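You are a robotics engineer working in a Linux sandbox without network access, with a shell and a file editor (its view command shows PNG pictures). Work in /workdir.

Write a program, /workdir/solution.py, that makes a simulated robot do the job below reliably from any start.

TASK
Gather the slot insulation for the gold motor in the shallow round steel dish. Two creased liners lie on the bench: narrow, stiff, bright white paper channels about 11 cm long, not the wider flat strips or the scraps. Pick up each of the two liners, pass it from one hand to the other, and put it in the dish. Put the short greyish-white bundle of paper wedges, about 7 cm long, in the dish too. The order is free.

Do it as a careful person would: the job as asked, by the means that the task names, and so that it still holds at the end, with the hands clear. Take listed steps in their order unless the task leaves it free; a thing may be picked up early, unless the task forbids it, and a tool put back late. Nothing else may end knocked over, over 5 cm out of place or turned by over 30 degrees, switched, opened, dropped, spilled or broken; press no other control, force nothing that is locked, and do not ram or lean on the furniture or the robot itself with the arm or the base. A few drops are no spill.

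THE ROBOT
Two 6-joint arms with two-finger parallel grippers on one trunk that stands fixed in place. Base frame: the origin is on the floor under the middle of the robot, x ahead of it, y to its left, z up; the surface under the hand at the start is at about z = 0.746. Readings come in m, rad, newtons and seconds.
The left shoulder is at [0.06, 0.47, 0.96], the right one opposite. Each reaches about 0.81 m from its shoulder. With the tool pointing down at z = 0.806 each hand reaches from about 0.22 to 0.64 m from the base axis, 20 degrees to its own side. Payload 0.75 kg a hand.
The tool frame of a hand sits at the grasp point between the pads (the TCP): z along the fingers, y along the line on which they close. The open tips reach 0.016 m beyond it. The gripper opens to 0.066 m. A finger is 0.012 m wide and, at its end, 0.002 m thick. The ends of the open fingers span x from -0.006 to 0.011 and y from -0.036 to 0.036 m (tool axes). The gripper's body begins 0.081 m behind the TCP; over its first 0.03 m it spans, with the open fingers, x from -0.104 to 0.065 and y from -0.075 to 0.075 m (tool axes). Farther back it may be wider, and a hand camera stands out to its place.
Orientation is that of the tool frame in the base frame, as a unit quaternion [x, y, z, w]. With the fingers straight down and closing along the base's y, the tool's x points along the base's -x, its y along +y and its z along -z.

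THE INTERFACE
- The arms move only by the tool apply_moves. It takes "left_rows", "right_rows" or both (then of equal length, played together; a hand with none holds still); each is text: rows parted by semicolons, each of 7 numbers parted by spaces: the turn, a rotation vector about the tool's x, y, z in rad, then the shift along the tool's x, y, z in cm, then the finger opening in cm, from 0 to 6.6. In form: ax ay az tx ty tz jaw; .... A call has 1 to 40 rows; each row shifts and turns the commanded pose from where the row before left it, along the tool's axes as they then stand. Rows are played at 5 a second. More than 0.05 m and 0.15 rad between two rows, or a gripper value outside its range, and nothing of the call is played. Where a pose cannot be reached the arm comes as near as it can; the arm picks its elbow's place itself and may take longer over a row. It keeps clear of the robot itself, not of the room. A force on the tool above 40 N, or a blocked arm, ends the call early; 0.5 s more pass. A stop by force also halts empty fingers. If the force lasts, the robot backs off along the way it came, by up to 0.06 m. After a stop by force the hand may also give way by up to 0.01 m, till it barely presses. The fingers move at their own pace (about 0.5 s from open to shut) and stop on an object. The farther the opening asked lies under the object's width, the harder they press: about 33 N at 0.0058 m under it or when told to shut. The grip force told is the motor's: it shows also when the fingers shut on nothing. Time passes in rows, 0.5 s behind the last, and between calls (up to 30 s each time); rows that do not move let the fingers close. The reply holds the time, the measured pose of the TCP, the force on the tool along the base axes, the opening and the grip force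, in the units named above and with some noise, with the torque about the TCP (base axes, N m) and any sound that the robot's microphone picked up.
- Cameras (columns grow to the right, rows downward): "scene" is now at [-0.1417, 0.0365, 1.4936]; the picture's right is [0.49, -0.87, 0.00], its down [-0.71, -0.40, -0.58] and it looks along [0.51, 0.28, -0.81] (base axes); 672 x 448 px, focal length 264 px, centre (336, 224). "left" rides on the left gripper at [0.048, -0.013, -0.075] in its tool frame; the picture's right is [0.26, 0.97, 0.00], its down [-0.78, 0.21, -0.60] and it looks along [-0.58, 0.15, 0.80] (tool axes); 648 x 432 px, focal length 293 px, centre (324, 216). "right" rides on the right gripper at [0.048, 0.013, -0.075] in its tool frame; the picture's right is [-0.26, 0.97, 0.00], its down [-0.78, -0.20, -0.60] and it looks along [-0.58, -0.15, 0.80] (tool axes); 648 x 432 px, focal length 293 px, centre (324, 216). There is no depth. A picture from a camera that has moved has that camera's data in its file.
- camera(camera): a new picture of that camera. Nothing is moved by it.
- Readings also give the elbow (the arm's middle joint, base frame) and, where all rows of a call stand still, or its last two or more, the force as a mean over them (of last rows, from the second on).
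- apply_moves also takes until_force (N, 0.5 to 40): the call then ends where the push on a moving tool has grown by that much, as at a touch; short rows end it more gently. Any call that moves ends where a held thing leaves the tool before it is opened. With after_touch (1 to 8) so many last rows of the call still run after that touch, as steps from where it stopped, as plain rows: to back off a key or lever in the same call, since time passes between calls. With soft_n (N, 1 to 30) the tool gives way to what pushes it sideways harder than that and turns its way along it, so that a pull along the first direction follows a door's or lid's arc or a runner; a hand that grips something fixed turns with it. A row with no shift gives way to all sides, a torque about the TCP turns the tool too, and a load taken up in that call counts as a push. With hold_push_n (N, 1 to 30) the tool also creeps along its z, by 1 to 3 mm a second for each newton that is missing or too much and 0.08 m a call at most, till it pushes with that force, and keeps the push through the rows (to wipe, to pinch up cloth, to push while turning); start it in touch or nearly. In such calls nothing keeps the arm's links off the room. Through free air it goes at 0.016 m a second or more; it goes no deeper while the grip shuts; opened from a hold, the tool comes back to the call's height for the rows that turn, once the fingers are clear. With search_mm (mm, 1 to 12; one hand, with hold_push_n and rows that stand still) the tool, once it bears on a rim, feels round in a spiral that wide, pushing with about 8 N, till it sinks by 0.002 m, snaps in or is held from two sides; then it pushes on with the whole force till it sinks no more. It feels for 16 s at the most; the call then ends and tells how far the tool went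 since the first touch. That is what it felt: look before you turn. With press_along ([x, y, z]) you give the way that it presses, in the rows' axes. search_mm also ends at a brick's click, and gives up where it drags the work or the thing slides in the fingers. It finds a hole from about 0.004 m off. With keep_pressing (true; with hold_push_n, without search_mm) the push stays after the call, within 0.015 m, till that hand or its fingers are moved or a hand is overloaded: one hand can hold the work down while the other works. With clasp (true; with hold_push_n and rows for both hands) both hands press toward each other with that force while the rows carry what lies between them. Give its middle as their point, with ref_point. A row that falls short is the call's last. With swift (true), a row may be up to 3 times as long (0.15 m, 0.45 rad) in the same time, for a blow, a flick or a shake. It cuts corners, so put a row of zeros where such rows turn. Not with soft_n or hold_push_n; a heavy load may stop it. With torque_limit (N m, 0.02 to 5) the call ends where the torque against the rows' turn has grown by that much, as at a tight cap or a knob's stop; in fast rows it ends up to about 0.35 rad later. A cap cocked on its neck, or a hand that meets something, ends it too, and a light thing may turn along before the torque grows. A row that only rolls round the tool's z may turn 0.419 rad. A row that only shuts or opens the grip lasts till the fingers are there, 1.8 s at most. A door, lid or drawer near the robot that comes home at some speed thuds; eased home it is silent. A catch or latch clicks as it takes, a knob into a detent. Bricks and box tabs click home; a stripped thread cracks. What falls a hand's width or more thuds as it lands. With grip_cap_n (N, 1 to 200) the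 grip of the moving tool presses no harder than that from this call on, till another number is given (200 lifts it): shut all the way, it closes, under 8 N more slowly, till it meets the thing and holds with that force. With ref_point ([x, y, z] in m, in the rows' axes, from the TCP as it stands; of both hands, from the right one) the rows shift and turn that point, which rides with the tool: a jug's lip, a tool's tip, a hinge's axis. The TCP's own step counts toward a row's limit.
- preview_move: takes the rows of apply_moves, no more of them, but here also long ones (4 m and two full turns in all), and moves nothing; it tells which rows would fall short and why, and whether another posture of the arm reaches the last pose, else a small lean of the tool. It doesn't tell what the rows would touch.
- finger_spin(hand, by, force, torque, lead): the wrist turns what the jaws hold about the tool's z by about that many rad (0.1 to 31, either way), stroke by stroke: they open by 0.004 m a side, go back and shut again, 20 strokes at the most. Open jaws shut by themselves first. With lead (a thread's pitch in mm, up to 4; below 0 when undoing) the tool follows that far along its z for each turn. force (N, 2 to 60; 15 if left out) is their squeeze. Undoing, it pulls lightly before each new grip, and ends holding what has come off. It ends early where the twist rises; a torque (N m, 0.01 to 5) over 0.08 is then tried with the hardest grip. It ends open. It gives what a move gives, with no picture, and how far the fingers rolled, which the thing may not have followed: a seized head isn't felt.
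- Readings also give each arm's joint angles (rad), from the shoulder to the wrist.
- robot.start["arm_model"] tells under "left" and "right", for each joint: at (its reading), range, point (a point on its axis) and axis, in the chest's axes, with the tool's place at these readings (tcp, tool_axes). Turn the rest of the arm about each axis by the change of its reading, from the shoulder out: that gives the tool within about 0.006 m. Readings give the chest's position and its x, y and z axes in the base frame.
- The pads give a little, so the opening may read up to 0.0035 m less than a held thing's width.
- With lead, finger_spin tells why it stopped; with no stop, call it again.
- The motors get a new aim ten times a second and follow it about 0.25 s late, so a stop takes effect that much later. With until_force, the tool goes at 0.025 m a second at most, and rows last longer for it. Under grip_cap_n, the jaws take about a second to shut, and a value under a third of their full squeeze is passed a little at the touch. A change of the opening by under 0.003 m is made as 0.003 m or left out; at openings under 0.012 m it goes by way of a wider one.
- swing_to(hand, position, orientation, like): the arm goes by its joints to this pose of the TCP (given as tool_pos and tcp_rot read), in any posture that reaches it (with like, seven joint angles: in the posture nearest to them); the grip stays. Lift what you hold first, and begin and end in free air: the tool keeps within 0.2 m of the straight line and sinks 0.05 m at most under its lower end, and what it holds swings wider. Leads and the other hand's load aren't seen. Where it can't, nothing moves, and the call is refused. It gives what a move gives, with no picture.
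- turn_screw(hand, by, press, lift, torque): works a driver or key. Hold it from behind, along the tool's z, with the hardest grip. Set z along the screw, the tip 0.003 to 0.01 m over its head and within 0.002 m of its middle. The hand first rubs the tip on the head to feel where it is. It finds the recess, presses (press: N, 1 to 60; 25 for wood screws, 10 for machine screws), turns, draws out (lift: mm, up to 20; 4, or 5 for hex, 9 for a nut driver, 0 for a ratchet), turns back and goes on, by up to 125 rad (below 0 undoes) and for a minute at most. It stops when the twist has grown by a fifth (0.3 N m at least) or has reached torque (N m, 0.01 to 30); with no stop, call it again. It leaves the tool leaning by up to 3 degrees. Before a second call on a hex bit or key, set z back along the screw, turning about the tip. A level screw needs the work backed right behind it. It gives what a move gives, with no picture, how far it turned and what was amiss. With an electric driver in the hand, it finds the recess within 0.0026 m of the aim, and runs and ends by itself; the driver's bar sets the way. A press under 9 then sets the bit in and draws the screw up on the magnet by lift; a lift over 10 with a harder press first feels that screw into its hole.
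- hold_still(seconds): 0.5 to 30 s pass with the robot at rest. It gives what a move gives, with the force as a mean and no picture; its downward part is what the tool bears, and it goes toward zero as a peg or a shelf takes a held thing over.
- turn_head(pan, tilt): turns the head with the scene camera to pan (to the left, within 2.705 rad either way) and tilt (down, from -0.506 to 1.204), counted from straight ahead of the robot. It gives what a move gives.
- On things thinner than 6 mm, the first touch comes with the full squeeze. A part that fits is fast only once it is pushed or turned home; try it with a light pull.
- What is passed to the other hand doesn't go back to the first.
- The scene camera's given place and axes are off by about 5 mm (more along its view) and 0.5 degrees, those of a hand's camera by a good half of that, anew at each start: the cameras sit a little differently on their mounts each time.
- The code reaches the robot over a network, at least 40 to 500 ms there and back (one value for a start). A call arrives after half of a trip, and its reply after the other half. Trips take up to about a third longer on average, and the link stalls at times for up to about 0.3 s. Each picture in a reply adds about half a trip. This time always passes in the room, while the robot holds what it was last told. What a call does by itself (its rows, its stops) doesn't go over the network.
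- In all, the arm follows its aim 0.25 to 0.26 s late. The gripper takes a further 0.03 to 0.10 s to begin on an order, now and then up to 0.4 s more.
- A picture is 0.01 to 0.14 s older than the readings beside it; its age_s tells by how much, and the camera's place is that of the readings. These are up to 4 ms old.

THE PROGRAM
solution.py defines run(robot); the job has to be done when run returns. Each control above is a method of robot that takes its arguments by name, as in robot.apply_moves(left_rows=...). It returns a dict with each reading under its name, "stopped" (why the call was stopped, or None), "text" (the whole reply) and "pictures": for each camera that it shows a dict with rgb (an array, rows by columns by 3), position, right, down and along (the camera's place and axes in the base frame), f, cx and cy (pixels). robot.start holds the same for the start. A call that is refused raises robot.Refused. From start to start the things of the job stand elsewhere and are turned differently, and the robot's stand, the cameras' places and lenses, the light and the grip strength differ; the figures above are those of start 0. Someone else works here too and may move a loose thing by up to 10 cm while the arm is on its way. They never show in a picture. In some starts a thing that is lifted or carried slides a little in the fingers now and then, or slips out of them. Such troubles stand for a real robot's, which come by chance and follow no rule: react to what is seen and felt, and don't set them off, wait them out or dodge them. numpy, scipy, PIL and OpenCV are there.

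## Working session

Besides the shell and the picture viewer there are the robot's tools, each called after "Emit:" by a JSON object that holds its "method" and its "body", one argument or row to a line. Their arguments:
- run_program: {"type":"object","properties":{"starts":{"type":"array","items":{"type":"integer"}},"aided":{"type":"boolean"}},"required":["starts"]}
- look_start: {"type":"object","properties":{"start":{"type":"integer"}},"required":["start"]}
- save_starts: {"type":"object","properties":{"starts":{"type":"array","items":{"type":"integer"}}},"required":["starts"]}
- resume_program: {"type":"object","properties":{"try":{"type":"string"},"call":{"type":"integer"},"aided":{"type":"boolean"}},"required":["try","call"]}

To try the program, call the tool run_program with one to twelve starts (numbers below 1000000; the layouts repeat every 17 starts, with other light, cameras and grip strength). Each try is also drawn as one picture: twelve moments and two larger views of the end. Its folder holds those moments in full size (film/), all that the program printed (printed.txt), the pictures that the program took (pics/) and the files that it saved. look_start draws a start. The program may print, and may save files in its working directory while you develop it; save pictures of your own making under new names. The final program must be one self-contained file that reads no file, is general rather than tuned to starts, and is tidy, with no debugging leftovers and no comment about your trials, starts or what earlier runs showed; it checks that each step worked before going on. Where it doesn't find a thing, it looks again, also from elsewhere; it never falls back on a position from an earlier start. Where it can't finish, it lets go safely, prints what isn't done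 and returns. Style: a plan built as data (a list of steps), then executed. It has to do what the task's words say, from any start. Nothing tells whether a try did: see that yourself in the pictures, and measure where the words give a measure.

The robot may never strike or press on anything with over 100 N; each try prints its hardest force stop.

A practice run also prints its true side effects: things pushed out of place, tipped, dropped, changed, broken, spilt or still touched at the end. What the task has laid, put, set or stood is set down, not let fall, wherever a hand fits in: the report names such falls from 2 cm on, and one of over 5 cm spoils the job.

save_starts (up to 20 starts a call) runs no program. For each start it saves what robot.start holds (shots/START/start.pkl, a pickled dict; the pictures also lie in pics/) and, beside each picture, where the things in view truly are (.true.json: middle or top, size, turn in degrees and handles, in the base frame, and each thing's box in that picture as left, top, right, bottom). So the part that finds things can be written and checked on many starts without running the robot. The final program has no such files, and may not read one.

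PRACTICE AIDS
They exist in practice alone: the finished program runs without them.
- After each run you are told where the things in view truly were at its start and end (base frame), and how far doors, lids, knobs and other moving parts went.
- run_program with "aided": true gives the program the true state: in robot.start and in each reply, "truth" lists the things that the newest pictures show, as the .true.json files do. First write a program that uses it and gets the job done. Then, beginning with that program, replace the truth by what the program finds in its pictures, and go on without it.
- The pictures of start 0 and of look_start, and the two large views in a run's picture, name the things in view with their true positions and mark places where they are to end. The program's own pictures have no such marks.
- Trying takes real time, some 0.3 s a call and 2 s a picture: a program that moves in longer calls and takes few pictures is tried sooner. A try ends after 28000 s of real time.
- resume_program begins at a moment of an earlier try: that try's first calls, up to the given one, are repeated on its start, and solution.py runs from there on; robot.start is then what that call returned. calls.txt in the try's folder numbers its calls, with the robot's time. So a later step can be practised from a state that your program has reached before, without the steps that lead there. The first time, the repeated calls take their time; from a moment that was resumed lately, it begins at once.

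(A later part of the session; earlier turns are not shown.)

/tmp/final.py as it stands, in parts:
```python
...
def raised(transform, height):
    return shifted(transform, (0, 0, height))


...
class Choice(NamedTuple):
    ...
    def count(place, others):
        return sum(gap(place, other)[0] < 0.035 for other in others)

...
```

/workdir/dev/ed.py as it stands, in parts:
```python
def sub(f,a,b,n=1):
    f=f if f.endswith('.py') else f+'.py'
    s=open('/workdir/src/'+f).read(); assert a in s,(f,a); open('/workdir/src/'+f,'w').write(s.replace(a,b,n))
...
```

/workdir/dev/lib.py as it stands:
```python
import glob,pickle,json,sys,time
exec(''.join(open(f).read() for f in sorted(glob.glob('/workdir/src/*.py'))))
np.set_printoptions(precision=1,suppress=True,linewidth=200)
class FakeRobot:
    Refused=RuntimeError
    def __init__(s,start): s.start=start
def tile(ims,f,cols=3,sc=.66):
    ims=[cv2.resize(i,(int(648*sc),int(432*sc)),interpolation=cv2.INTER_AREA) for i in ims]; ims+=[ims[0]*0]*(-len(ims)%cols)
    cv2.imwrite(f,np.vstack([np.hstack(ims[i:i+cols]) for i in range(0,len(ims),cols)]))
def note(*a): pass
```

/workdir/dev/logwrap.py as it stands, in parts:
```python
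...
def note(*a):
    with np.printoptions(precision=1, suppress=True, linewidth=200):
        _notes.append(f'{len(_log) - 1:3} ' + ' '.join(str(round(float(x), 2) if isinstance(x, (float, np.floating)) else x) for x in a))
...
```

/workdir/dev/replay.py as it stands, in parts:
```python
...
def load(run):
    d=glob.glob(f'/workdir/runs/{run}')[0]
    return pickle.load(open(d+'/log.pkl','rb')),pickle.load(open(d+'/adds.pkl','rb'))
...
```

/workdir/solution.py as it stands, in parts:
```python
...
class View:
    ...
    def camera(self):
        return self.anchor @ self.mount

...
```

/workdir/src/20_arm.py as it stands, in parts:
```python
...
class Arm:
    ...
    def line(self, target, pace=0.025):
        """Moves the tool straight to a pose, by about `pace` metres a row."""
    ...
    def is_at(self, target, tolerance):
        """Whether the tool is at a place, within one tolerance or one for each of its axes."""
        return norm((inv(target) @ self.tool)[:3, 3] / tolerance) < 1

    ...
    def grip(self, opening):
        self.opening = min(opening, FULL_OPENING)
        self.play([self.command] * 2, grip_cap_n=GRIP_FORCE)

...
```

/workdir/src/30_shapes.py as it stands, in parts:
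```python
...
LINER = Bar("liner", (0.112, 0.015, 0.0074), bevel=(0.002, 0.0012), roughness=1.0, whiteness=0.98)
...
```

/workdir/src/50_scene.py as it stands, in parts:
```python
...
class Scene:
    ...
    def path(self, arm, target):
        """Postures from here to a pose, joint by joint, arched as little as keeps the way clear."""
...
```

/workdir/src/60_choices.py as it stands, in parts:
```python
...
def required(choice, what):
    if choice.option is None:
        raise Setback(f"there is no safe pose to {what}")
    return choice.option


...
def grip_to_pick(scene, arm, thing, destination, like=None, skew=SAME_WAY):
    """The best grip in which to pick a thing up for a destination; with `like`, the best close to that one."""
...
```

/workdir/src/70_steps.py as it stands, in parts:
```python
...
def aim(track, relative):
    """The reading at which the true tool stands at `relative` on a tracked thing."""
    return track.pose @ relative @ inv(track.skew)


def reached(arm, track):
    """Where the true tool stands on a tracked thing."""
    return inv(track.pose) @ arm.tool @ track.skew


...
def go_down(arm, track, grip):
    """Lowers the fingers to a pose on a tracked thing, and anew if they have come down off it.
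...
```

```bash
cd /workdir; sed -n 45,66p runs/050_start223/calls.txt | cut -c1-220; python3 - <<'E'
import pickle
L=pickle.load(open('runs/050_start223/log.pkl','rb'))
for i in range(50,63):
    n,k,r=L[i]
    print(i,n,{a:(b if not isinstance(b,str) else b.count(';')+1) for a,b in k.items()}, r.get('time_s'), r.get('left_grip_width'), r.get('left_grip_force'), r.get('left_tool_pos'))
print(L[55][2]['text'])
E
cat dev/build.sh dev/final.sh; cat dev/x_hold.py
```

```text
45 90.2 s apply_moves
46 91.7 s apply_moves
47 91.9 s camera
48 93.8 s apply_moves
49 95.1 s apply_moves
50 96.4 s apply_moves
51 97.7 s apply_moves
52 97.8 s camera
53 100.5 s apply_moves
54 103.0 s apply_moves
55 110.5 s apply_moves
56 112.2 s hold_still
57 113.3 s apply_moves
58 114.1 s swing_to
59 115.0 s swing_to
60 116.2 s turn_head
61 116.4 s camera
62 122.9 s apply_moves
63 124.6 s hold_still
64 125.9 s apply_moves
65 127.8 s apply_moves
66 128.7 s swing_to
50 apply_moves {'left_rows': 3} 96.4 0.0291 0.1 [0.2008, 0.0054, 0.8499]
51 apply_moves {'left_rows': 3} 97.7 0.0291 0.1 [0.1997, 0.0051, 0.8453]
52 camera {'camera': 1} None None None None
53 apply_moves {'left_rows': 2, 'grip_cap_n': 16} 100.5 0.0141 14.9 [0.1992, 0.0043, 0.8443]
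54 apply_moves {'left_rows': 9} 103.0 0.0141 14.8 [0.1994, 0.0052, 0.939]
55 apply_moves {'left_rows': 30} 110.5 0.0129 15.1 [0.4104, 0.0182, 0.9371]
56 hold_still {'seconds': 1.0} 112.2 0.0129 14.3 [0.4104, 0.0182, 0.9371]
57 apply_moves {'right_rows': 2, 'grip_cap_n': 16} 113.3 0.0129 14.3 [0.4104, 0.0182, 0.9371]
58 swing_to {'hand': 1, 'position': [0.3297, -0.47, 1.0800999999999998], 'orientation': [6.123233995736766e-17, 1.0, 6.123233995736766e-17, 3.749399456654644e-33]} 114.1 0.0129 14.3 [0.4104, 0.0182, 0.9371]
59 swing_to {'hand': 1, 'position': [0.41129816145802184, 0.01901643079333093, 0.9396648858730035], 'orientation': [0.700453129282073, 0.08990387816138466, 0.08759413962069607, 0.702573820373777]} 115.0 0.0129 15.3 [0.4104, 0.0182, 0.9371]
60 turn_head {'pan': 0.0, 'tilt': 0.95} 116.2 0.0129 13.8 [0.4104, 0.0182, 0.937]
61 camera {'camera': 1} None None None None
62 apply_moves {'left_rows': 31} 122.9 0.0003 0.4 [0.4251, -0.0065, 0.9175]
time_s: 110.5
left_tool_pos: [0.4104, 0.0182, 0.9371]
left_tcp_rot: [0.703, 0.088, 0.088, 0.7]
left_ft_force: [2.6, -2.7, 6.7]
left_ft_torque: [0.38, 0.01, 0.08]
left_grip_width: 0.0129
left_grip_force: 15.1
left_joint angles: [0.709, 0.586, 0.0, 1.908, -0.723, -1.051, -1.161]
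left_elbow: [0.224, 0.3301, 1.177]
right_tool_pos: [0.3303, -0.4698, 1.0792]
right_tcp_rot: [0.001, 1.0, 0.0, -0.001]
right_ft_force: [1.9, 0.9, 3.9]
right_ft_torque: [0.01, -0.36, 0.02]
right_grip_width: 0.0656
right_grip_force: 0.0
right_joint angles: [0.0, -0.291, 0.0, 1.813, 0.0, 1.621, 0.002]
right_elbow: [0.0307, -0.47, 1.2643]
left joints allow a turn about the tool's z of: [1.92, -4.189]
chest position: [-0.0003, -0.0, 0.9601]
chest axes: [[1.0, 0.0, 0.0], [0.0, 1.0, 0.0], [0.0, 0.0, 1.0]]
head pan, tilt: [0.0, 0.949]
#!/bin/bash
cd /workdir; cat src/*.py dev/logwrap.py $1 > solution.py; python3 -m py_compile solution.py
#!/bin/bash
cd /workdir; cat src/*.py | grep -v '#DEV' | python3 -c "import sys; print(sys.stdin.read().rstrip())" > solution.py; python3 -m py_compile solution.py
def _run(robot):
    robot.camera(camera="right")
    for i in range(6):
        s = 1 if i % 2 == 0 else -1
        r = robot.apply_moves(right_rows="; ".join([f"0 0 {0.05*s} 0 0 {-2*s} 0"] * 3))
        print(r["time_s"], r["right_grip_width"], r["right_grip_force"], r["stopped"])
        robot.camera(camera="right")
```

```bash
cd /workdir; cat > dev/mk_deep.py <<'E'
import pickle,sys
up=float(sys.argv[1]); cap=float(sys.argv[2])
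L=pickle.load(open('runs/050_start223/log.pkl','rb'))
src=f'''
LIFT={L[54][1]["left_rows"]!r}
CARRY={L[55][1]["left_rows"]!r}
BACK={L[62][1]["left_rows"]!r}
def show(t,r): print(t,r["time_s"],r["left_grip_width"],r["left_grip_force"],r["left_tool_pos"],r["stopped"])
def run(robot):
    if {up}:
        z=0.8453
        for i in range(12):
            r=robot.apply_moves(left_rows="0 0 0 0 0 {-0.15 if up>0 else 0.15} 2.9; 0 0 0 0 0 0 2.9"); show("up",r)
            if abs(r["left_tool_pos"][2]-z)>{abs(up)}/1000: break
    show("shut",robot.apply_moves(left_rows="0 0 0 0 0 0 0; 0 0 0 0 0 0 0",grip_cap_n={cap}))
    robot.camera(camera="left")
    show("lift",robot.apply_moves(left_rows=LIFT))
    robot.camera(camera="left")
    show("carry",robot.apply_moves(left_rows=CARRY))
    robot.camera(camera="left")
    show("back",robot.apply_moves(left_rows=BACK))
    robot.camera(camera="left")
'''
open('solution.py','w').write(src)
E
python3 dev/mk_deep.py 0 16
```

```text
(no output)
```

Emit:
{"method": "resume_program", "body": {
  "try": "050_start223",
  "call": 52
}}

```text
start 223: the program ran to its end; ended at 117 s after 8 calls; force stops 0; side effects: liner is still touched; picture: runs/051_start223/film.png
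truly, at the start (base frame, m): creased slot liner middle [0.725, -0.401, 0.763], turned -97.0 degrees; steel parts dish middle [0.787, -0.595, 0.78], turned 57.0 degrees; creased slot liner middle [0.493, -0.604, 0.763], turned 18.0 degrees; short wedge bundle middle [0.554, -0.686, 0.766], turned 45.0 degrees
truly, at the end (base frame, m): creased slot liner middle [0.725, -0.401, 0.763], turned -97.0 degrees; steel parts dish middle [0.787, -0.595, 0.78], turned 57.0 degrees; creased slot liner middle [0.156, -0.001, 0.939], turned -93.0 degrees; short wedge bundle middle [0.554, -0.686, 0.766], turned 45.0 degrees
shut 99.8 0.0141 14.6 [0.1993, 0.0043, 0.8445] None
lift 102.6 0.0141 14.6 [0.1993, 0.0048, 0.9393] None
carry 109.6 0.0139 14.4 [0.4111, 0.0185, 0.9363] None
back 116.8 0.0136 14.2 [0.1947, -0.0006, 0.945] None
```

```bash
cd /workdir; cat > dev/zz.py <<'E'
import sys,glob,cv2,numpy as np
rows=[]
for r in sys.argv[1:]:
    fs=[f for f in sorted(glob.glob(f'runs/{r}*/pics/*_left.png')) if '000_' not in f][-4:]
    rows.append(np.hstack([cv2.resize(cv2.imread(f)[120:300,230:400],None,fx=2.4,fy=2.4,interpolation=cv2.INTER_CUBIC) for f in fs]))
cv2.imwrite('pics/v.png',np.vstack(rows))
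E
ls runs/051_start223/pics; python3 dev/zz.py 051; python3 dev/mk_deep.py 2.5 16
```

```text
067_left.json
067_left.png
069_left.json
069_left.png
072_left.json
072_left.png
075_left.json
075_left.png
078_left.json
078_left.png
```

View /workdir/pics/v.png

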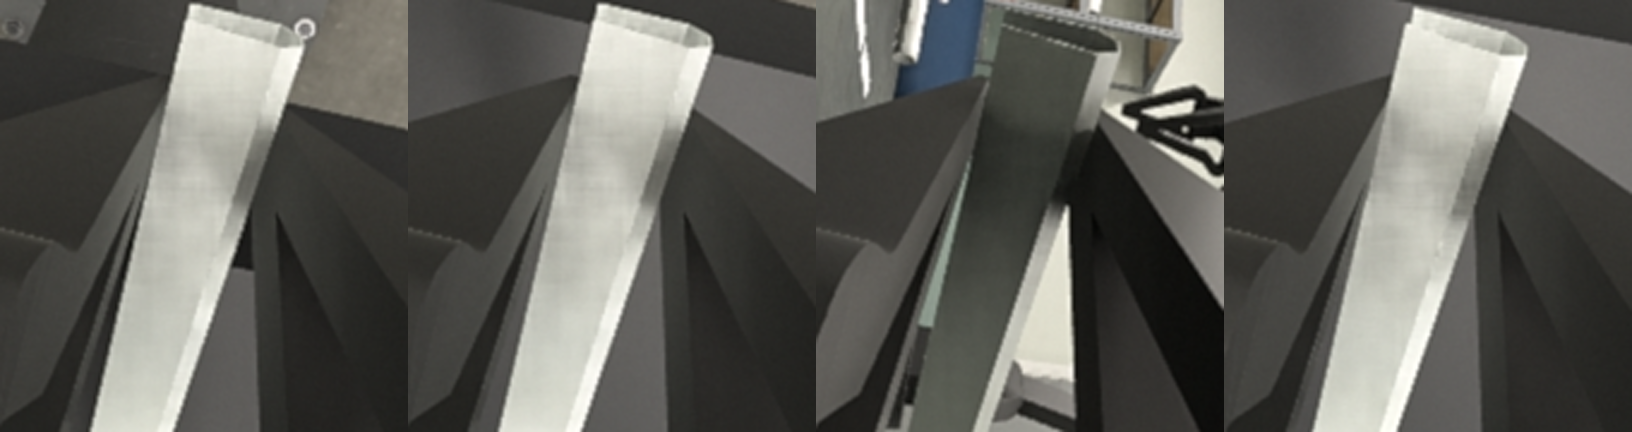

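Emit:
{"method": "resume_program", "body": {
  "try": "050_start223",
  "call": 52
}}

```text
start 223: the program ran to its end; ended at 125 s after 20 calls; force stops 0; side effects: liner is still touched; picture: runs/052_start223/film.png
truly, at the start (base frame, m): creased slot liner middle [0.725, -0.401, 0.763], turned -97.0 degrees; steel parts dish middle [0.787, -0.595, 0.78], turned 57.0 degrees; creased slot liner middle [0.493, -0.604, 0.763], turned 18.0 degrees; short wedge bundle middle [0.554, -0.686, 0.766], turned 45.0 degrees
truly, at the end (base frame, m): creased slot liner middle [0.725, -0.401, 0.763], turned -97.0 degrees; steel parts dish middle [0.787, -0.595, 0.78], turned 57.0 degrees; creased slot liner middle [0.397, -0.085, 0.842], turned -72.0 degrees; short wedge bundle middle [0.554, -0.686, 0.766], turned 45.0 degrees
up 99.0 0.0291 0.0 [0.1993, 0.005, 0.8451] None
up 100.1 0.0291 0.0 [0.1991, 0.0053, 0.8451] None
up 101.2 0.0291 0.0 [0.1991, 0.0056, 0.8451] None
up 102.3 0.0291 0.0 [0.1986, 0.0069, 0.8452] None
up 103.4 0.0291 0.0 [0.1985, 0.0072, 0.8452] None
up 104.6 0.0291 0.1 [0.1984, 0.0078, 0.8455] None
up 105.7 0.0291 0.0 [0.1983, 0.008, 0.8458] None
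up 106.8 0.0291 0.0 [0.1982, 0.0083, 0.8463] None
up 107.8 0.0291 0.0 [0.1981, 0.0086, 0.8463] None
up 108.9 0.0291 0.0 [0.198, 0.0094, 0.8466] None
up 110.0 0.0291 0.1 [0.1979, 0.0096, 0.847] None
up 111.1 0.0291 0.0 [0.1976, 0.0103, 0.8471] None
shut 113.0 0.0141 15.6 [0.1976, 0.0101, 0.8471] None
lift 115.8 0.0141 14.9 [0.1988, 0.004, 0.9573] None
carry 120.2 0.0141 15.3 [0.4151, -0.0314, 0.919] None
back 124.4 0.0141 15.3 [0.4214, -0.0717, 0.8693] None
```

```bash
cd /workdir; cat > dev/mk_deep.py <<'E'
import pickle,sys
up=float(sys.argv[1]); cap=float(sys.argv[2])
L=pickle.load(open('runs/050_start223/log.pkl','rb'))
src=f'''
LIFT={L[54][1]["left_rows"]!r}
CARRY={L[55][1]["left_rows"]!r}
import numpy as np
from scipy.spatial.transform import Rotation as R
def undo(rows):
    out=[]
    for r in rows.split(";")[::-1]:
        v=np.array(r.split(),float); out.append(" ".join(f"{{x:.6f}}" for x in [*-v[:3],*-R.from_rotvec(v[:3]).inv().apply(v[3:6]),v[6]]))
    return ";".join(out)
def show(t,r): print(t,r["time_s"],r["left_grip_width"],r["left_grip_force"],r["left_tool_pos"],r["stopped"])
def run(robot):
    n=0
    if {up}:
        z=0.8453
        for i in range(20):
            n+=1
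            r=robot.apply_moves(left_rows="0 0 0 0 {0.04 if up>0 else 0} {-0.15 if up>0 else 0.1} 2.9; 0 0 0 0 0 0 2.9")
            if (r["left_tool_pos"][2]-z)*{1 if up>0 else -1}>{abs(up)}/1000: break
        show("moved",r)
    show("shut",robot.apply_moves(left_rows="0 0 0 0 0 0 0; 0 0 0 0 0 0 0",grip_cap_n={cap}))
    robot.camera(camera="left")
    robot.apply_moves(left_rows=LIFT+f"; 0 0 0 0 {{n*{-0.04 if up>0 else 0}}} {{n*{0.15 if up>0 else -0.1}}} 0")
    for i in range(3):
        show("carry",robot.apply_moves(left_rows=CARRY))
        show("back",robot.apply_moves(left_rows=undo(CARRY)))
        robot.camera(camera="left")
'''
open('solution.py','w').write(src)
E
python3 dev/mk_deep.py 1.8 16
```

```text
(no output)
```

Emit:
{"method": "resume_program", "body": {
  "try": "050_start223",
  "call": 52
}}

```text
start 223: the program ran to its end; ended at 148 s after 16 calls; force stops 0; side effects: liner is still touched; picture: runs/053_start223/film.png
truly, at the start (base frame, m): creased slot liner middle [0.725, -0.401, 0.763], turned -97.0 degrees; steel parts dish middle [0.787, -0.595, 0.78], turned 57.0 degrees; creased slot liner middle [0.493, -0.604, 0.763], turned 18.0 degrees; short wedge bundle middle [0.554, -0.686, 0.766], turned 45.0 degrees
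truly, at the end (base frame, m): creased slot liner middle [0.725, -0.401, 0.763], turned -97.0 degrees; steel parts dish middle [0.787, -0.595, 0.78], turned 57.0 degrees; creased slot liner middle [0.162, 0.002, 0.929], turned -90.0 degrees; short wedge bundle middle [0.554, -0.686, 0.766], turned 45.0 degrees
moved 102.3 0.0291 0.0 [0.1994, 0.0051, 0.8473] None
shut 104.2 0.0141 13.9 [0.1988, 0.0045, 0.8475] None
carry 113.9 0.0141 13.9 [0.4105, 0.0174, 0.9358] None
back 120.6 0.0141 14.3 [0.201, 0.005, 0.9383] None
carry 127.6 0.0141 13.9 [0.4108, 0.0177, 0.9372] None
back 134.3 0.0141 14.2 [0.1998, 0.0057, 0.9387] None
carry 141.2 0.0141 14.0 [0.4107, 0.017, 0.9368] None
back 147.9 0.0141 14.4 [0.1998, 0.006, 0.9376] None
```

```bash
cd /workdir; python3 dev/mk_deep.py 0 16
```

```text
(no output)
```

Emit:
{"method": "resume_program", "body": {
  "try": "050_start223",
  "call": 52
}}

```text
start 223: the program ran to its end; ended at 144 s after 12 calls; force stops 0; side effects: liner is still touched; picture: runs/054_start223/film.png
truly, at the start (base frame, m): creased slot liner middle [0.725, -0.401, 0.763], turned -97.0 degrees; steel parts dish middle [0.787, -0.595, 0.78], turned 57.0 degrees; creased slot liner middle [0.493, -0.604, 0.763], turned 18.0 degrees; short wedge bundle middle [0.554, -0.686, 0.766], turned 45.0 degrees
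truly, at the end (base frame, m): creased slot liner middle [0.725, -0.401, 0.763], turned -97.0 degrees; steel parts dish middle [0.787, -0.595, 0.78], turned 57.0 degrees; creased slot liner middle [0.163, 0.001, 0.931], turned -89.0 degrees; short wedge bundle middle [0.554, -0.686, 0.766], turned 45.0 degrees
shut 99.8 0.0141 14.9 [0.1994, 0.004, 0.8443] None
carry 109.5 0.0141 14.6 [0.4109, 0.0182, 0.9365] None
back 116.2 0.0138 13.3 [0.2003, 0.0054, 0.937] None
carry 123.2 0.0138 15.1 [0.4106, 0.0179, 0.9356] None
back 129.9 0.0136 14.7 [0.2005, 0.006, 0.9371] None
carry 136.8 0.0136 15.3 [0.4101, 0.0168, 0.9352] None
back 143.5 0.0136 14.8 [0.2009, 0.005, 0.9375] None
```

```bash
cd /workdir; python3 dev/mk_deep.py -2.5 16
```

```text
(no output)
```

Emit:
{"method": "resume_program", "body": {
  "try": "050_start223",
  "call": 52
}}

```text
start 223: the program ran to its end; ended at 147 s after 15 calls; force stops 0; side effects: liner is still touched; picture: runs/055_start223/film.png
truly, at the start (base frame, m): creased slot liner middle [0.725, -0.401, 0.763], turned -97.0 degrees; steel parts dish middle [0.787, -0.595, 0.78], turned 57.0 degrees; creased slot liner middle [0.493, -0.604, 0.763], turned 18.0 degrees; short wedge bundle middle [0.554, -0.686, 0.766], turned 45.0 degrees
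truly, at the end (base frame, m): creased slot liner middle [0.725, -0.401, 0.763], turned -97.0 degrees; steel parts dish middle [0.787, -0.595, 0.78], turned 57.0 degrees; creased slot liner middle [0.161, 0.001, 0.93], turned -90.0 degrees; short wedge bundle middle [0.554, -0.686, 0.766], turned 45.0 degrees
moved 101.2 0.0291 0.1 [0.1998, 0.0038, 0.8428] None
shut 103.1 0.0138 15.0 [0.1998, 0.0035, 0.8423] None
carry 113.0 0.0141 15.6 [0.4114, 0.0179, 0.936] None
back 119.7 0.0141 15.6 [0.1994, 0.0057, 0.9384] None
carry 126.7 0.0141 15.6 [0.4111, 0.0176, 0.9368] None
back 133.3 0.0141 15.7 [0.2005, 0.0067, 0.9378] None
carry 140.4 0.0141 15.9 [0.4106, 0.0172, 0.9364] None
back 147.1 0.0141 16.3 [0.1999, 0.0045, 0.9372] None
```

```bash
cd /workdir; python3 dev/mk_deep.py 0 8
```

```text
(no output)
```

Emit:
{"method": "resume_program", "body": {
  "try": "050_start223",
  "call": 52
}}

```text
start 223: the program ran to its end; ended at 145 s after 12 calls; force stops 0; side effects: liner is still touched; picture: runs/056_start223/film.png
truly, at the start (base frame, m): creased slot liner middle [0.725, -0.401, 0.763], turned -97.0 degrees; steel parts dish middle [0.787, -0.595, 0.78], turned 57.0 degrees; creased slot liner middle [0.493, -0.604, 0.763], turned 18.0 degrees; short wedge bundle middle [0.554, -0.686, 0.766], turned 45.0 degrees
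truly, at the end (base frame, m): creased slot liner middle [0.725, -0.401, 0.763], turned -97.0 degrees; steel parts dish middle [0.787, -0.595, 0.78], turned 57.0 degrees; creased slot liner middle [0.163, 0.001, 0.931], turned -90.0 degrees; short wedge bundle middle [0.554, -0.686, 0.766], turned 45.0 degrees
shut 100.2 0.0143 8.2 [0.1994, 0.004, 0.8443] None
carry 110.1 0.0143 7.9 [0.4108, 0.0184, 0.937] None
back 116.8 0.0143 7.7 [0.2, 0.0046, 0.9373] None
carry 123.8 0.0143 8.2 [0.4106, 0.0176, 0.9372] None
back 130.5 0.0143 8.0 [0.2007, 0.0058, 0.9372] None
carry 137.5 0.0143 8.6 [0.4105, 0.0176, 0.9365] None
back 144.1 0.0139 6.9 [0.2009, 0.0051, 0.9369] None
```

```bash
cd /workdir; cat > dev/mk_ease.py <<'E'
import pickle,sys
cap=float(sys.argv[1])
L=pickle.load(open('runs/050_start223/log.pkl','rb'))
src=f'''
BACK={L[62][1]["left_rows"]!r}
def show(t,r): print(t,r["time_s"],r["left_grip_width"],r["left_grip_force"],r["left_tool_pos"],r.get("stopped"))
def run(robot):
    show("start",robot.start)
    robot.camera(camera="left")
    show("shut",robot.apply_moves(left_rows="0 0 0 0 0 0 0; 0 0 0 0 0 0 0",grip_cap_n={cap}))
    robot.camera(camera="left")
    show("back",robot.apply_moves(left_rows=BACK))
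    robot.camera(camera="left")
'''
open('solution.py','w').write(src)
E
python3 dev/mk_ease.py 5
```

```text
(no output)
```

Emit:
{"method": "resume_program", "body": {
  "try": "050_start223",
  "call": 55
}}

```text
start 223: the program ran to its end; ended at 119 s after 5 calls; force stops 0; side effects: liner is still touched; picture: runs/057_start223/film.png
truly, at the start (base frame, m): creased slot liner middle [0.725, -0.401, 0.763], turned -97.0 degrees; steel parts dish middle [0.787, -0.595, 0.78], turned 57.0 degrees; creased slot liner middle [0.493, -0.604, 0.763], turned 18.0 degrees; short wedge bundle middle [0.554, -0.686, 0.766], turned 45.0 degrees
truly, at the end (base frame, m): creased slot liner middle [0.725, -0.401, 0.763], turned -97.0 degrees; steel parts dish middle [0.787, -0.595, 0.78], turned 57.0 degrees; creased slot liner middle [0.156, -0.001, 0.937], turned -94.0 degrees; short wedge bundle middle [0.554, -0.686, 0.766], turned 45.0 degrees
start 110.5 0.0141 15.2 [0.4103, 0.018, 0.9371] None
shut 111.8 0.0143 6.9 [0.4105, 0.0185, 0.9361] None
back 119.0 0.0143 6.7 [0.1952, 0.0001, 0.9442] None
```

```bash
cd /workdir; cat dev/ed.py; python3 - <<'E'
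import sys; sys.path.insert(0,'dev')
from ed import sub
sub('20_arm','''    def is_at(self, target, tolerance):
        """Whether the tool is at a place, within one tolerance or one for each of its axes."""
        return norm((inv(target) @ self.tool)[:3, 3] / tolerance) < 1

    def settle(self, target, tolerance, tries=4):
        """Moves to a pose, and again while the readings show that it is not there."""
        for _ in range(tries):
            self.line(target, pace=0.012)
            if self.is_at(target, tolerance):
                break
''','''    def settle(self, target, tolerance, tries=4):
        """Moves to a pose till the readings show it there, within one tolerance or one for each of the tool's axes."""
        for _ in range(tries):
            if norm((inv(target) @ self.tool)[:3, 3] / tolerance) > 1:
                self.line(target, pace=0.012)
''')
sub('70_steps','''    if not taker.is_at(aim(track, grip), TAKE_TOLERANCE):
        taker.settle(aim(track, grip), TAKE_TOLERANCE, tries=7)
''','''    taker.settle(aim(track, grip), FREE_TOLERANCE, tries=7)
''')
sub('70_steps','''    go_down(arm, track, required(grip_to_pick(scene, arm, thing, destination, grip, track.skew), what))
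    if shape is LINER and not thing.on_ledge:
''','''    grip = required(grip_to_pick(scene, arm, thing, destination, grip, track.skew), what)
    go_down(arm, track, grip)
    if thing.on_ledge:
        arm.settle(raised(aim(track, grip), TIP_CLEARANCE), FREE_TOLERANCE, tries=7)
    elif shape is LINER:
''')
sub('70_steps','''    """A liner that has slid half out of the fingers would spring out at a touch, so that hold is given up."""''',
'''    """A liner that has rolled in the fingers reads narrower and may spring out at a touch; that hold is given up."""''')
sub('70_steps','the liner has slid in the','the liner has rolled in the')
sub('60_choices','''# A hand-over needs the taker centred, above all where its fingers close, and the giver's pads fully on the liner.
TAKE_TOLERANCE, FIRM_WIDTH = (0.0025, 0.001, 0.0018), 0.0132
''','''# Where no surface guides the tips, the fingers have to be set well, or the liner may roll out of a firm hold.
FREE_TOLERANCE, TIP_CLEARANCE, FIRM_WIDTH = (0.0025, 0.001, 0.0018), 0.0007, 0.0132
''')
sub('70_steps','''    arm.grip(0.0)
    for _ in range(5):''','''    note("set", (reached(arm, track) - grip)[:3, 3] * 1e3)  #DEV
    arm.grip(0.0)
    for _ in range(5):''')
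E
grep -n "is_at\|TAKE_TOL" src/*; grep -n "settle(" src/*; bash dev/build.sh
```

```text
def sub(f,a,b,n=1):
    f=f if f.endswith('.py') else f+'.py'
    s=open('/workdir/src/'+f).read(); assert a in s,(f,a); open('/workdir/src/'+f,'w').write(s.replace(a,b,n))
def func(f,name,new):
    import re; f=f if f.endswith('.py') else f+'.py'
    s=open('/workdir/src/'+f).read(); m=re.search(rf'^(def|class) {name}\b.*?(?=^\S|\Z)',s,re.S|re.M); assert m,name
    open('/workdir/src/'+f,'w').write(s[:m.start()]+(new.strip('\n')+'\n\n\n' if new else '')+s[m.end():])
src/20_arm.py:174:    def settle(self, target, tolerance, tries=4):
src/70_steps.py:163:    arm.settle(aim(track, grip @ NEAR_LOOK), tolerance=0.006)
src/70_steps.py:177:        arm.settle(raised(aim(track, down), 0.03), tolerance=0.006)
src/70_steps.py:206:        arm.settle(raised(aim(track, grip), TIP_CLEARANCE), FREE_TOLERANCE, tries=7)
src/70_steps.py:254:        taker.settle(aim(track, grip @ stage), tolerance)
src/70_steps.py:256:    taker.settle(aim(track, grip), FREE_TOLERANCE, tries=7)
src/70_steps.py:282:    arm.settle(raised(aim(track, place @ thing.grip), 0.07), tolerance=0.005)
```

Emit:
{"method": "run_program", "body": {
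  "starts": [223,420106,272,296,258,797829]
}}

```text
start 223: the program ran to its end; ended at 442 s after 233 calls; force stops 0; side effects: none; picture: runs/058_start223/film.png
truly, at the start (base frame, m): creased slot liner middle [0.725, -0.401, 0.763], turned -97.0 degrees; steel parts dish middle [0.787, -0.595, 0.78], turned 57.0 degrees; creased slot liner middle [0.493, -0.604, 0.763], turned 18.0 degrees; short wedge bundle middle [0.554, -0.686, 0.766], turned 45.0 degrees
truly, at the end (base frame, m): creased slot liner middle [0.788, -0.595, 0.783], turned -100.0 degrees; steel parts dish middle [0.787, -0.595, 0.78], turned 56.0 degrees; short wedge bundle middle [0.77, -0.592, 0.794], turned 80.0 degrees
Setback in put_in_dish: there is no safe pose to put the liner in the dish
Both liners and the wedge bundle are in the dish.

start 420106: the program ran to its end; ended at 482 s after 228 calls; force stops 0; side effects: none; picture: runs/058_start420106/film.png
truly, at the start (base frame, m): creased slot liner middle [0.401, 0.725, 0.763], turned -7.0 degrees; steel parts dish middle [0.594, 0.788, 0.78], turned 147.0 degrees; creased slot liner middle [0.604, 0.493, 0.763], turned 108.0 degrees; short wedge bundle middle [0.686, 0.554, 0.766], turned 135.0 degrees
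truly, at the end (base frame, m): creased slot liner middle [0.597, 0.774, 0.776], turned -72.0 degrees; steel parts dish middle [0.594, 0.788, 0.78], turned 147.0 degrees; creased slot liner middle [0.593, 0.799, 0.776], turned 109.0 degrees; short wedge bundle middle [0.588, 0.784, 0.787], turned 119.0 degrees
Both liners and the wedge bundle are in the dish.

start 272: the program ran to its end; ended at 408 s after 212 calls; force stops 0; side effects: none; picture: runs/058_start272/film.png
truly, at the start (base frame, m): creased slot liner middle [0.42, 0.748, 0.762], turned -160.0 degrees; steel parts dish middle [0.653, 0.75, 0.779], turned 143.0 degrees; creased slot liner middle [0.567, 0.506, 0.762], turned 40.0 degrees; short wedge bundle middle [0.733, 0.531, 0.765], turned 138.0 degrees
truly, at the end (base frame, m): creased slot liner middle [0.66, 0.738, 0.775], turned -68.0 degrees; steel parts dish middle [0.653, 0.75, 0.779], turned 143.0 degrees; creased slot liner middle [0.653, 0.76, 0.775], turned 110.0 degrees; short wedge bundle middle [0.649, 0.748, 0.786], turned 112.0 degrees
Both liners and the wedge bundle are in the dish.

start 296: the program ran to its end; ended at 441 s after 215 calls; force stops 0; side effects: none; picture: runs/058_start296/film.png
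truly, at the start (base frame, m): creased slot liner middle [0.401, 0.511, 0.764], turned -7.0 degrees; steel parts dish middle [0.614, 0.696, 0.781], turned -152.0 degrees; creased slot liner middle [0.606, 0.441, 0.764], turned 30.0 degrees; short wedge bundle middle [0.727, 0.452, 0.767], turned 138.0 degrees
truly, at the end (base frame, m): creased slot liner middle [0.619, 0.685, 0.777], turned -77.0 degrees; steel parts dish middle [0.614, 0.696, 0.781], turned -152.0 degrees; creased slot liner middle [0.615, 0.708, 0.777], turned 100.0 degrees; short wedge bundle middle [0.607, 0.694, 0.788], turned 109.0 degrees
Both liners and the wedge bundle are in the dish.

start 258: the program ran to its end; ended at 501 s after 246 calls; force stops 0; side effects: none; picture: runs/058_start258/film.png
truly, at the start (base frame, m): creased slot liner middle [0.677, -0.461, 0.762], turned 168.0 degrees; steel parts dish middle [0.696, -0.673, 0.779], turned -55.0 degrees; creased slot liner middle [0.527, -0.604, 0.762], turned -127.0 degrees; short wedge bundle middle [0.455, -0.772, 0.765], turned 44.0 degrees
truly, at the end (base frame, m): creased slot liner middle [0.692, -0.688, 0.775], turned 81.0 degrees; steel parts dish middle [0.696, -0.673, 0.779], turned -55.0 degrees; creased slot liner middle [0.7, -0.661, 0.775], turned -99.0 degrees; short wedge bundle middle [0.699, -0.666, 0.787], turned 6.0 degrees; open varnish can middle [0.479, -0.951, 0.843], turned 64.0 degrees
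Both liners and the wedge bundle are in the dish.

start 797829: the program ran to its end; ended at 397 s after 222 calls; force stops 0; side effects: none; picture: runs/058_start797829/film.png
truly, at the start (base frame, m): creased slot liner middle [0.725, -0.401, 0.763], turned -97.0 degrees; steel parts dish middle [0.788, -0.595, 0.78], turned 57.0 degrees; creased slot liner middle [0.493, -0.604, 0.763], turned 18.0 degrees; short wedge bundle middle [0.554, -0.686, 0.766], turned 45.0 degrees
truly, at the end (base frame, m): creased slot liner middle [0.787, -0.595, 0.783], turned -100.0 degrees; steel parts dish middle [0.787, -0.595, 0.78], turned 56.0 degrees; short wedge bundle middle [0.766, -0.591, 0.794], turned 80.0 degrees; flat liner blank middle [0.307, -0.956, 0.76], its own corners [[0.36, -0.93, 0.759], [0.337, -0.905, 0.759], [0.255, -0.981, 0.759], [0.278, -1.006, 0.759]], 100% lying open
Both liners and the wedge bundle are in the dish.
```

```bash
cd /workdir; python3 dev/health.py 058; python3 dev/t_deep.py | grep 058_; for d in runs/058_*; do grep -A1 " touch " $d/notes.txt | grep -B1 " set " | grep -v '^--' | paste - - | awk -F'\t' '{split($1,a," "); split($2,b," "); if (a[1]!=b[1]) print}'; done; grep -n "placed\|SETBACK\|s put_in\|plan\|survey" runs/058_start223/notes.txt
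```

```text
058_start223 pR0 ER0 pL0 hR0 dR0 ! dR0 pR1 ER1 pL1 hR1 dR1 pR2 dR2 | 76 SETBACK there is no safe pose to put the liner in the dish; 104 lag30.0 F9.9
058_start258 s1 pR1 ER1 pL1 hR1 dR1 NR0 pR0 ER0 pL0 hR0 dR0 pR2 dR2 | 118 lag22.04 F12.8; 208 lag15.0 F9.3; 226 touch [-0.3  0.6 -4.6]
058_start272 pL0 EL0 pR0 hL0 dL0 pL1 EL1 pR1 hL1 dL1 pL2 dL2 | 
058_start296 pL0 EL0 pR0 hL0 dL0 pL1 EL1 pR1 hL1 dL1 pL2 dL2 | 173 lag15.0 F9.8; 191 touch [ 1.1  2.4 -6.1]
058_start420106 pL1 EL1 pR1 hL1 dL1 pL0 EL0 pR0 hL0 dL0 pL2 dL2 | 188 touch [ 1.7  1.3 -7.6]; 197 touch [ 0.9  0.9 -7.5]; 206 touch [ 0.6  1.5 -7.2]
058_start797829 s1 pR0 ER0 pL0 hR0 dR0 pR1 ER1 pL1 hR1 dR1 pR2 dR2 | 
058_start223 56 left True [-0.2 -0.7  1. ] 0. 0. 0. 14.1 14.1 14.7
058_start223 158 left True [-0.3  0.  -0.3] 0. 0. 0. 14.1 13.899999999999999 13.7
058_start258 60 left True [-0.1  0.4 -0.2] 0. 8. 0. 14.200000000000001 14.200000000000001 12.6
058_start258 174 left True [ 0.4 -0.4  0.7] 0. 8. 0. 14.0 14.0 14.6
058_start272 53 right True [0.5 0.1 1.1] 0. 8. 0. 14.1 14.1 15.9
058_start272 132 right True [0.6 1.6 0.2] 0. 8. 0. 14.1 14.1 15.6
058_start296 56 right True [ 0.2 -1.1 -0.7] 0. 8. 0. 14.200000000000001 14.200000000000001 12.6
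058_start296 141 right True [ 1.3 -0.7 -0.1] 0. 8. 0. 14.0 14.0 13.2
058_start420106 55 right True [0.9 0.2 0.5] 0. 8. 0. 14.0 14.0 15.5
058_start420106 138 right True [0.1 0.8 1.6] 0. 8. 0. 13.799999999999999 13.799999999999999 16.1
058_start797829 62 left True [ 0.  -1.3  0.2] 0. 0. 0. 14.3 14.3 11.8
058_start797829 147 left True [-0.5 -1.4  1.3] 0. 0. 0. 14.1 14.1 12.1
 52 touch [-0.2 -0.7  1. ] grip [0. 0. 0.]	 55 set [ 0.9 -0.4  0.5]
 51 touch [0.5 0.1 1.1] grip [0. 8. 0.]	 52 set [0.3 0.2 0.6]
129 touch [0.6 1.6 0.2] grip [0. 8. 0.]	131 set [ 0.5 -0.8 -1.5]
 53 touch [ 0.2 -1.1 -0.7] grip [0. 8. 0.]	 55 set [ 0.1 -0.3  0. ]
136 touch [0.1 0.8 1.6] grip [0. 8. 0.]	137 set [-0.2  0.3 -1.1]
 59 touch [ 0.  -1.3  0.2] grip [0. 0. 0.]	 61 set [0.3 0.1 0.6]
144 touch [-0.5 -1.4  1.3] grip [0. 0. 0.]	146 set [ 0.6  0.1 -0.5]
6:  4 4s survey
7:  6 survey 0 dish [ 814.  -598.9  763.8] can [ 590.  -862.9  750. ] [ 509.5 -602.4] [ 748.4 -397.3] [ 577.1 -691. ]
8:  6 plan 0 35.29
9:  6 plan 1 37.65
10:  6 plan 2 13.02
29: 35 placed [-15.2   0.5  -3.2] wanted [-16.    0.   -3.7] [  73.5  -44.9   69.8   -0.3   64.7 -107.2]
51: 76 153s put_in_dish right 0
52: 76 SETBACK there is no safe pose to put the liner in the dish
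54: 80 158s survey
55: 82 survey 0 dish [ 800.  -588.1  774.1] can [ 590.  -862.9  750. ] [ 737.  -392.3] None
56: 82 plan 0 5.79
57: 82 plan 1 34.75
58: 82 159s put_in_dish right 0
65:104 placed [  2.7   0.2 -11.2] wanted [ 0.   0.  -3.7] [ -9.1 -17.1  41.   -5.7  19.2   3.4]
84:141 placed [-15.8   0.9  -4. ] wanted [-16.    0.   -3.7] [  64.7  -38.    59.3   20.9   80.  -121.6]
106:171 338s put_in_dish right 1
113:187 placed [  2.5  -0.2 -16.4] wanted [  0.    0.  -11.1] [ -9.7 -17.9  41.9   1.2  18.2  -1. ]
116:194 377s survey
117:196 survey 0 dish [ 809.4 -594.2  769.7] can [ 585.4 -858.2  758.2] [ 569.4 -683.6]
118:196 plan 2 8.87
129:213 409s put_in_dish right 2
135:226 placed [-11.7  -1.6 -28.5] wanted [-11.8  -2.1 -28.6] [ -9.7 -21.   45.5  -0.2  16.9  -0.6]
```

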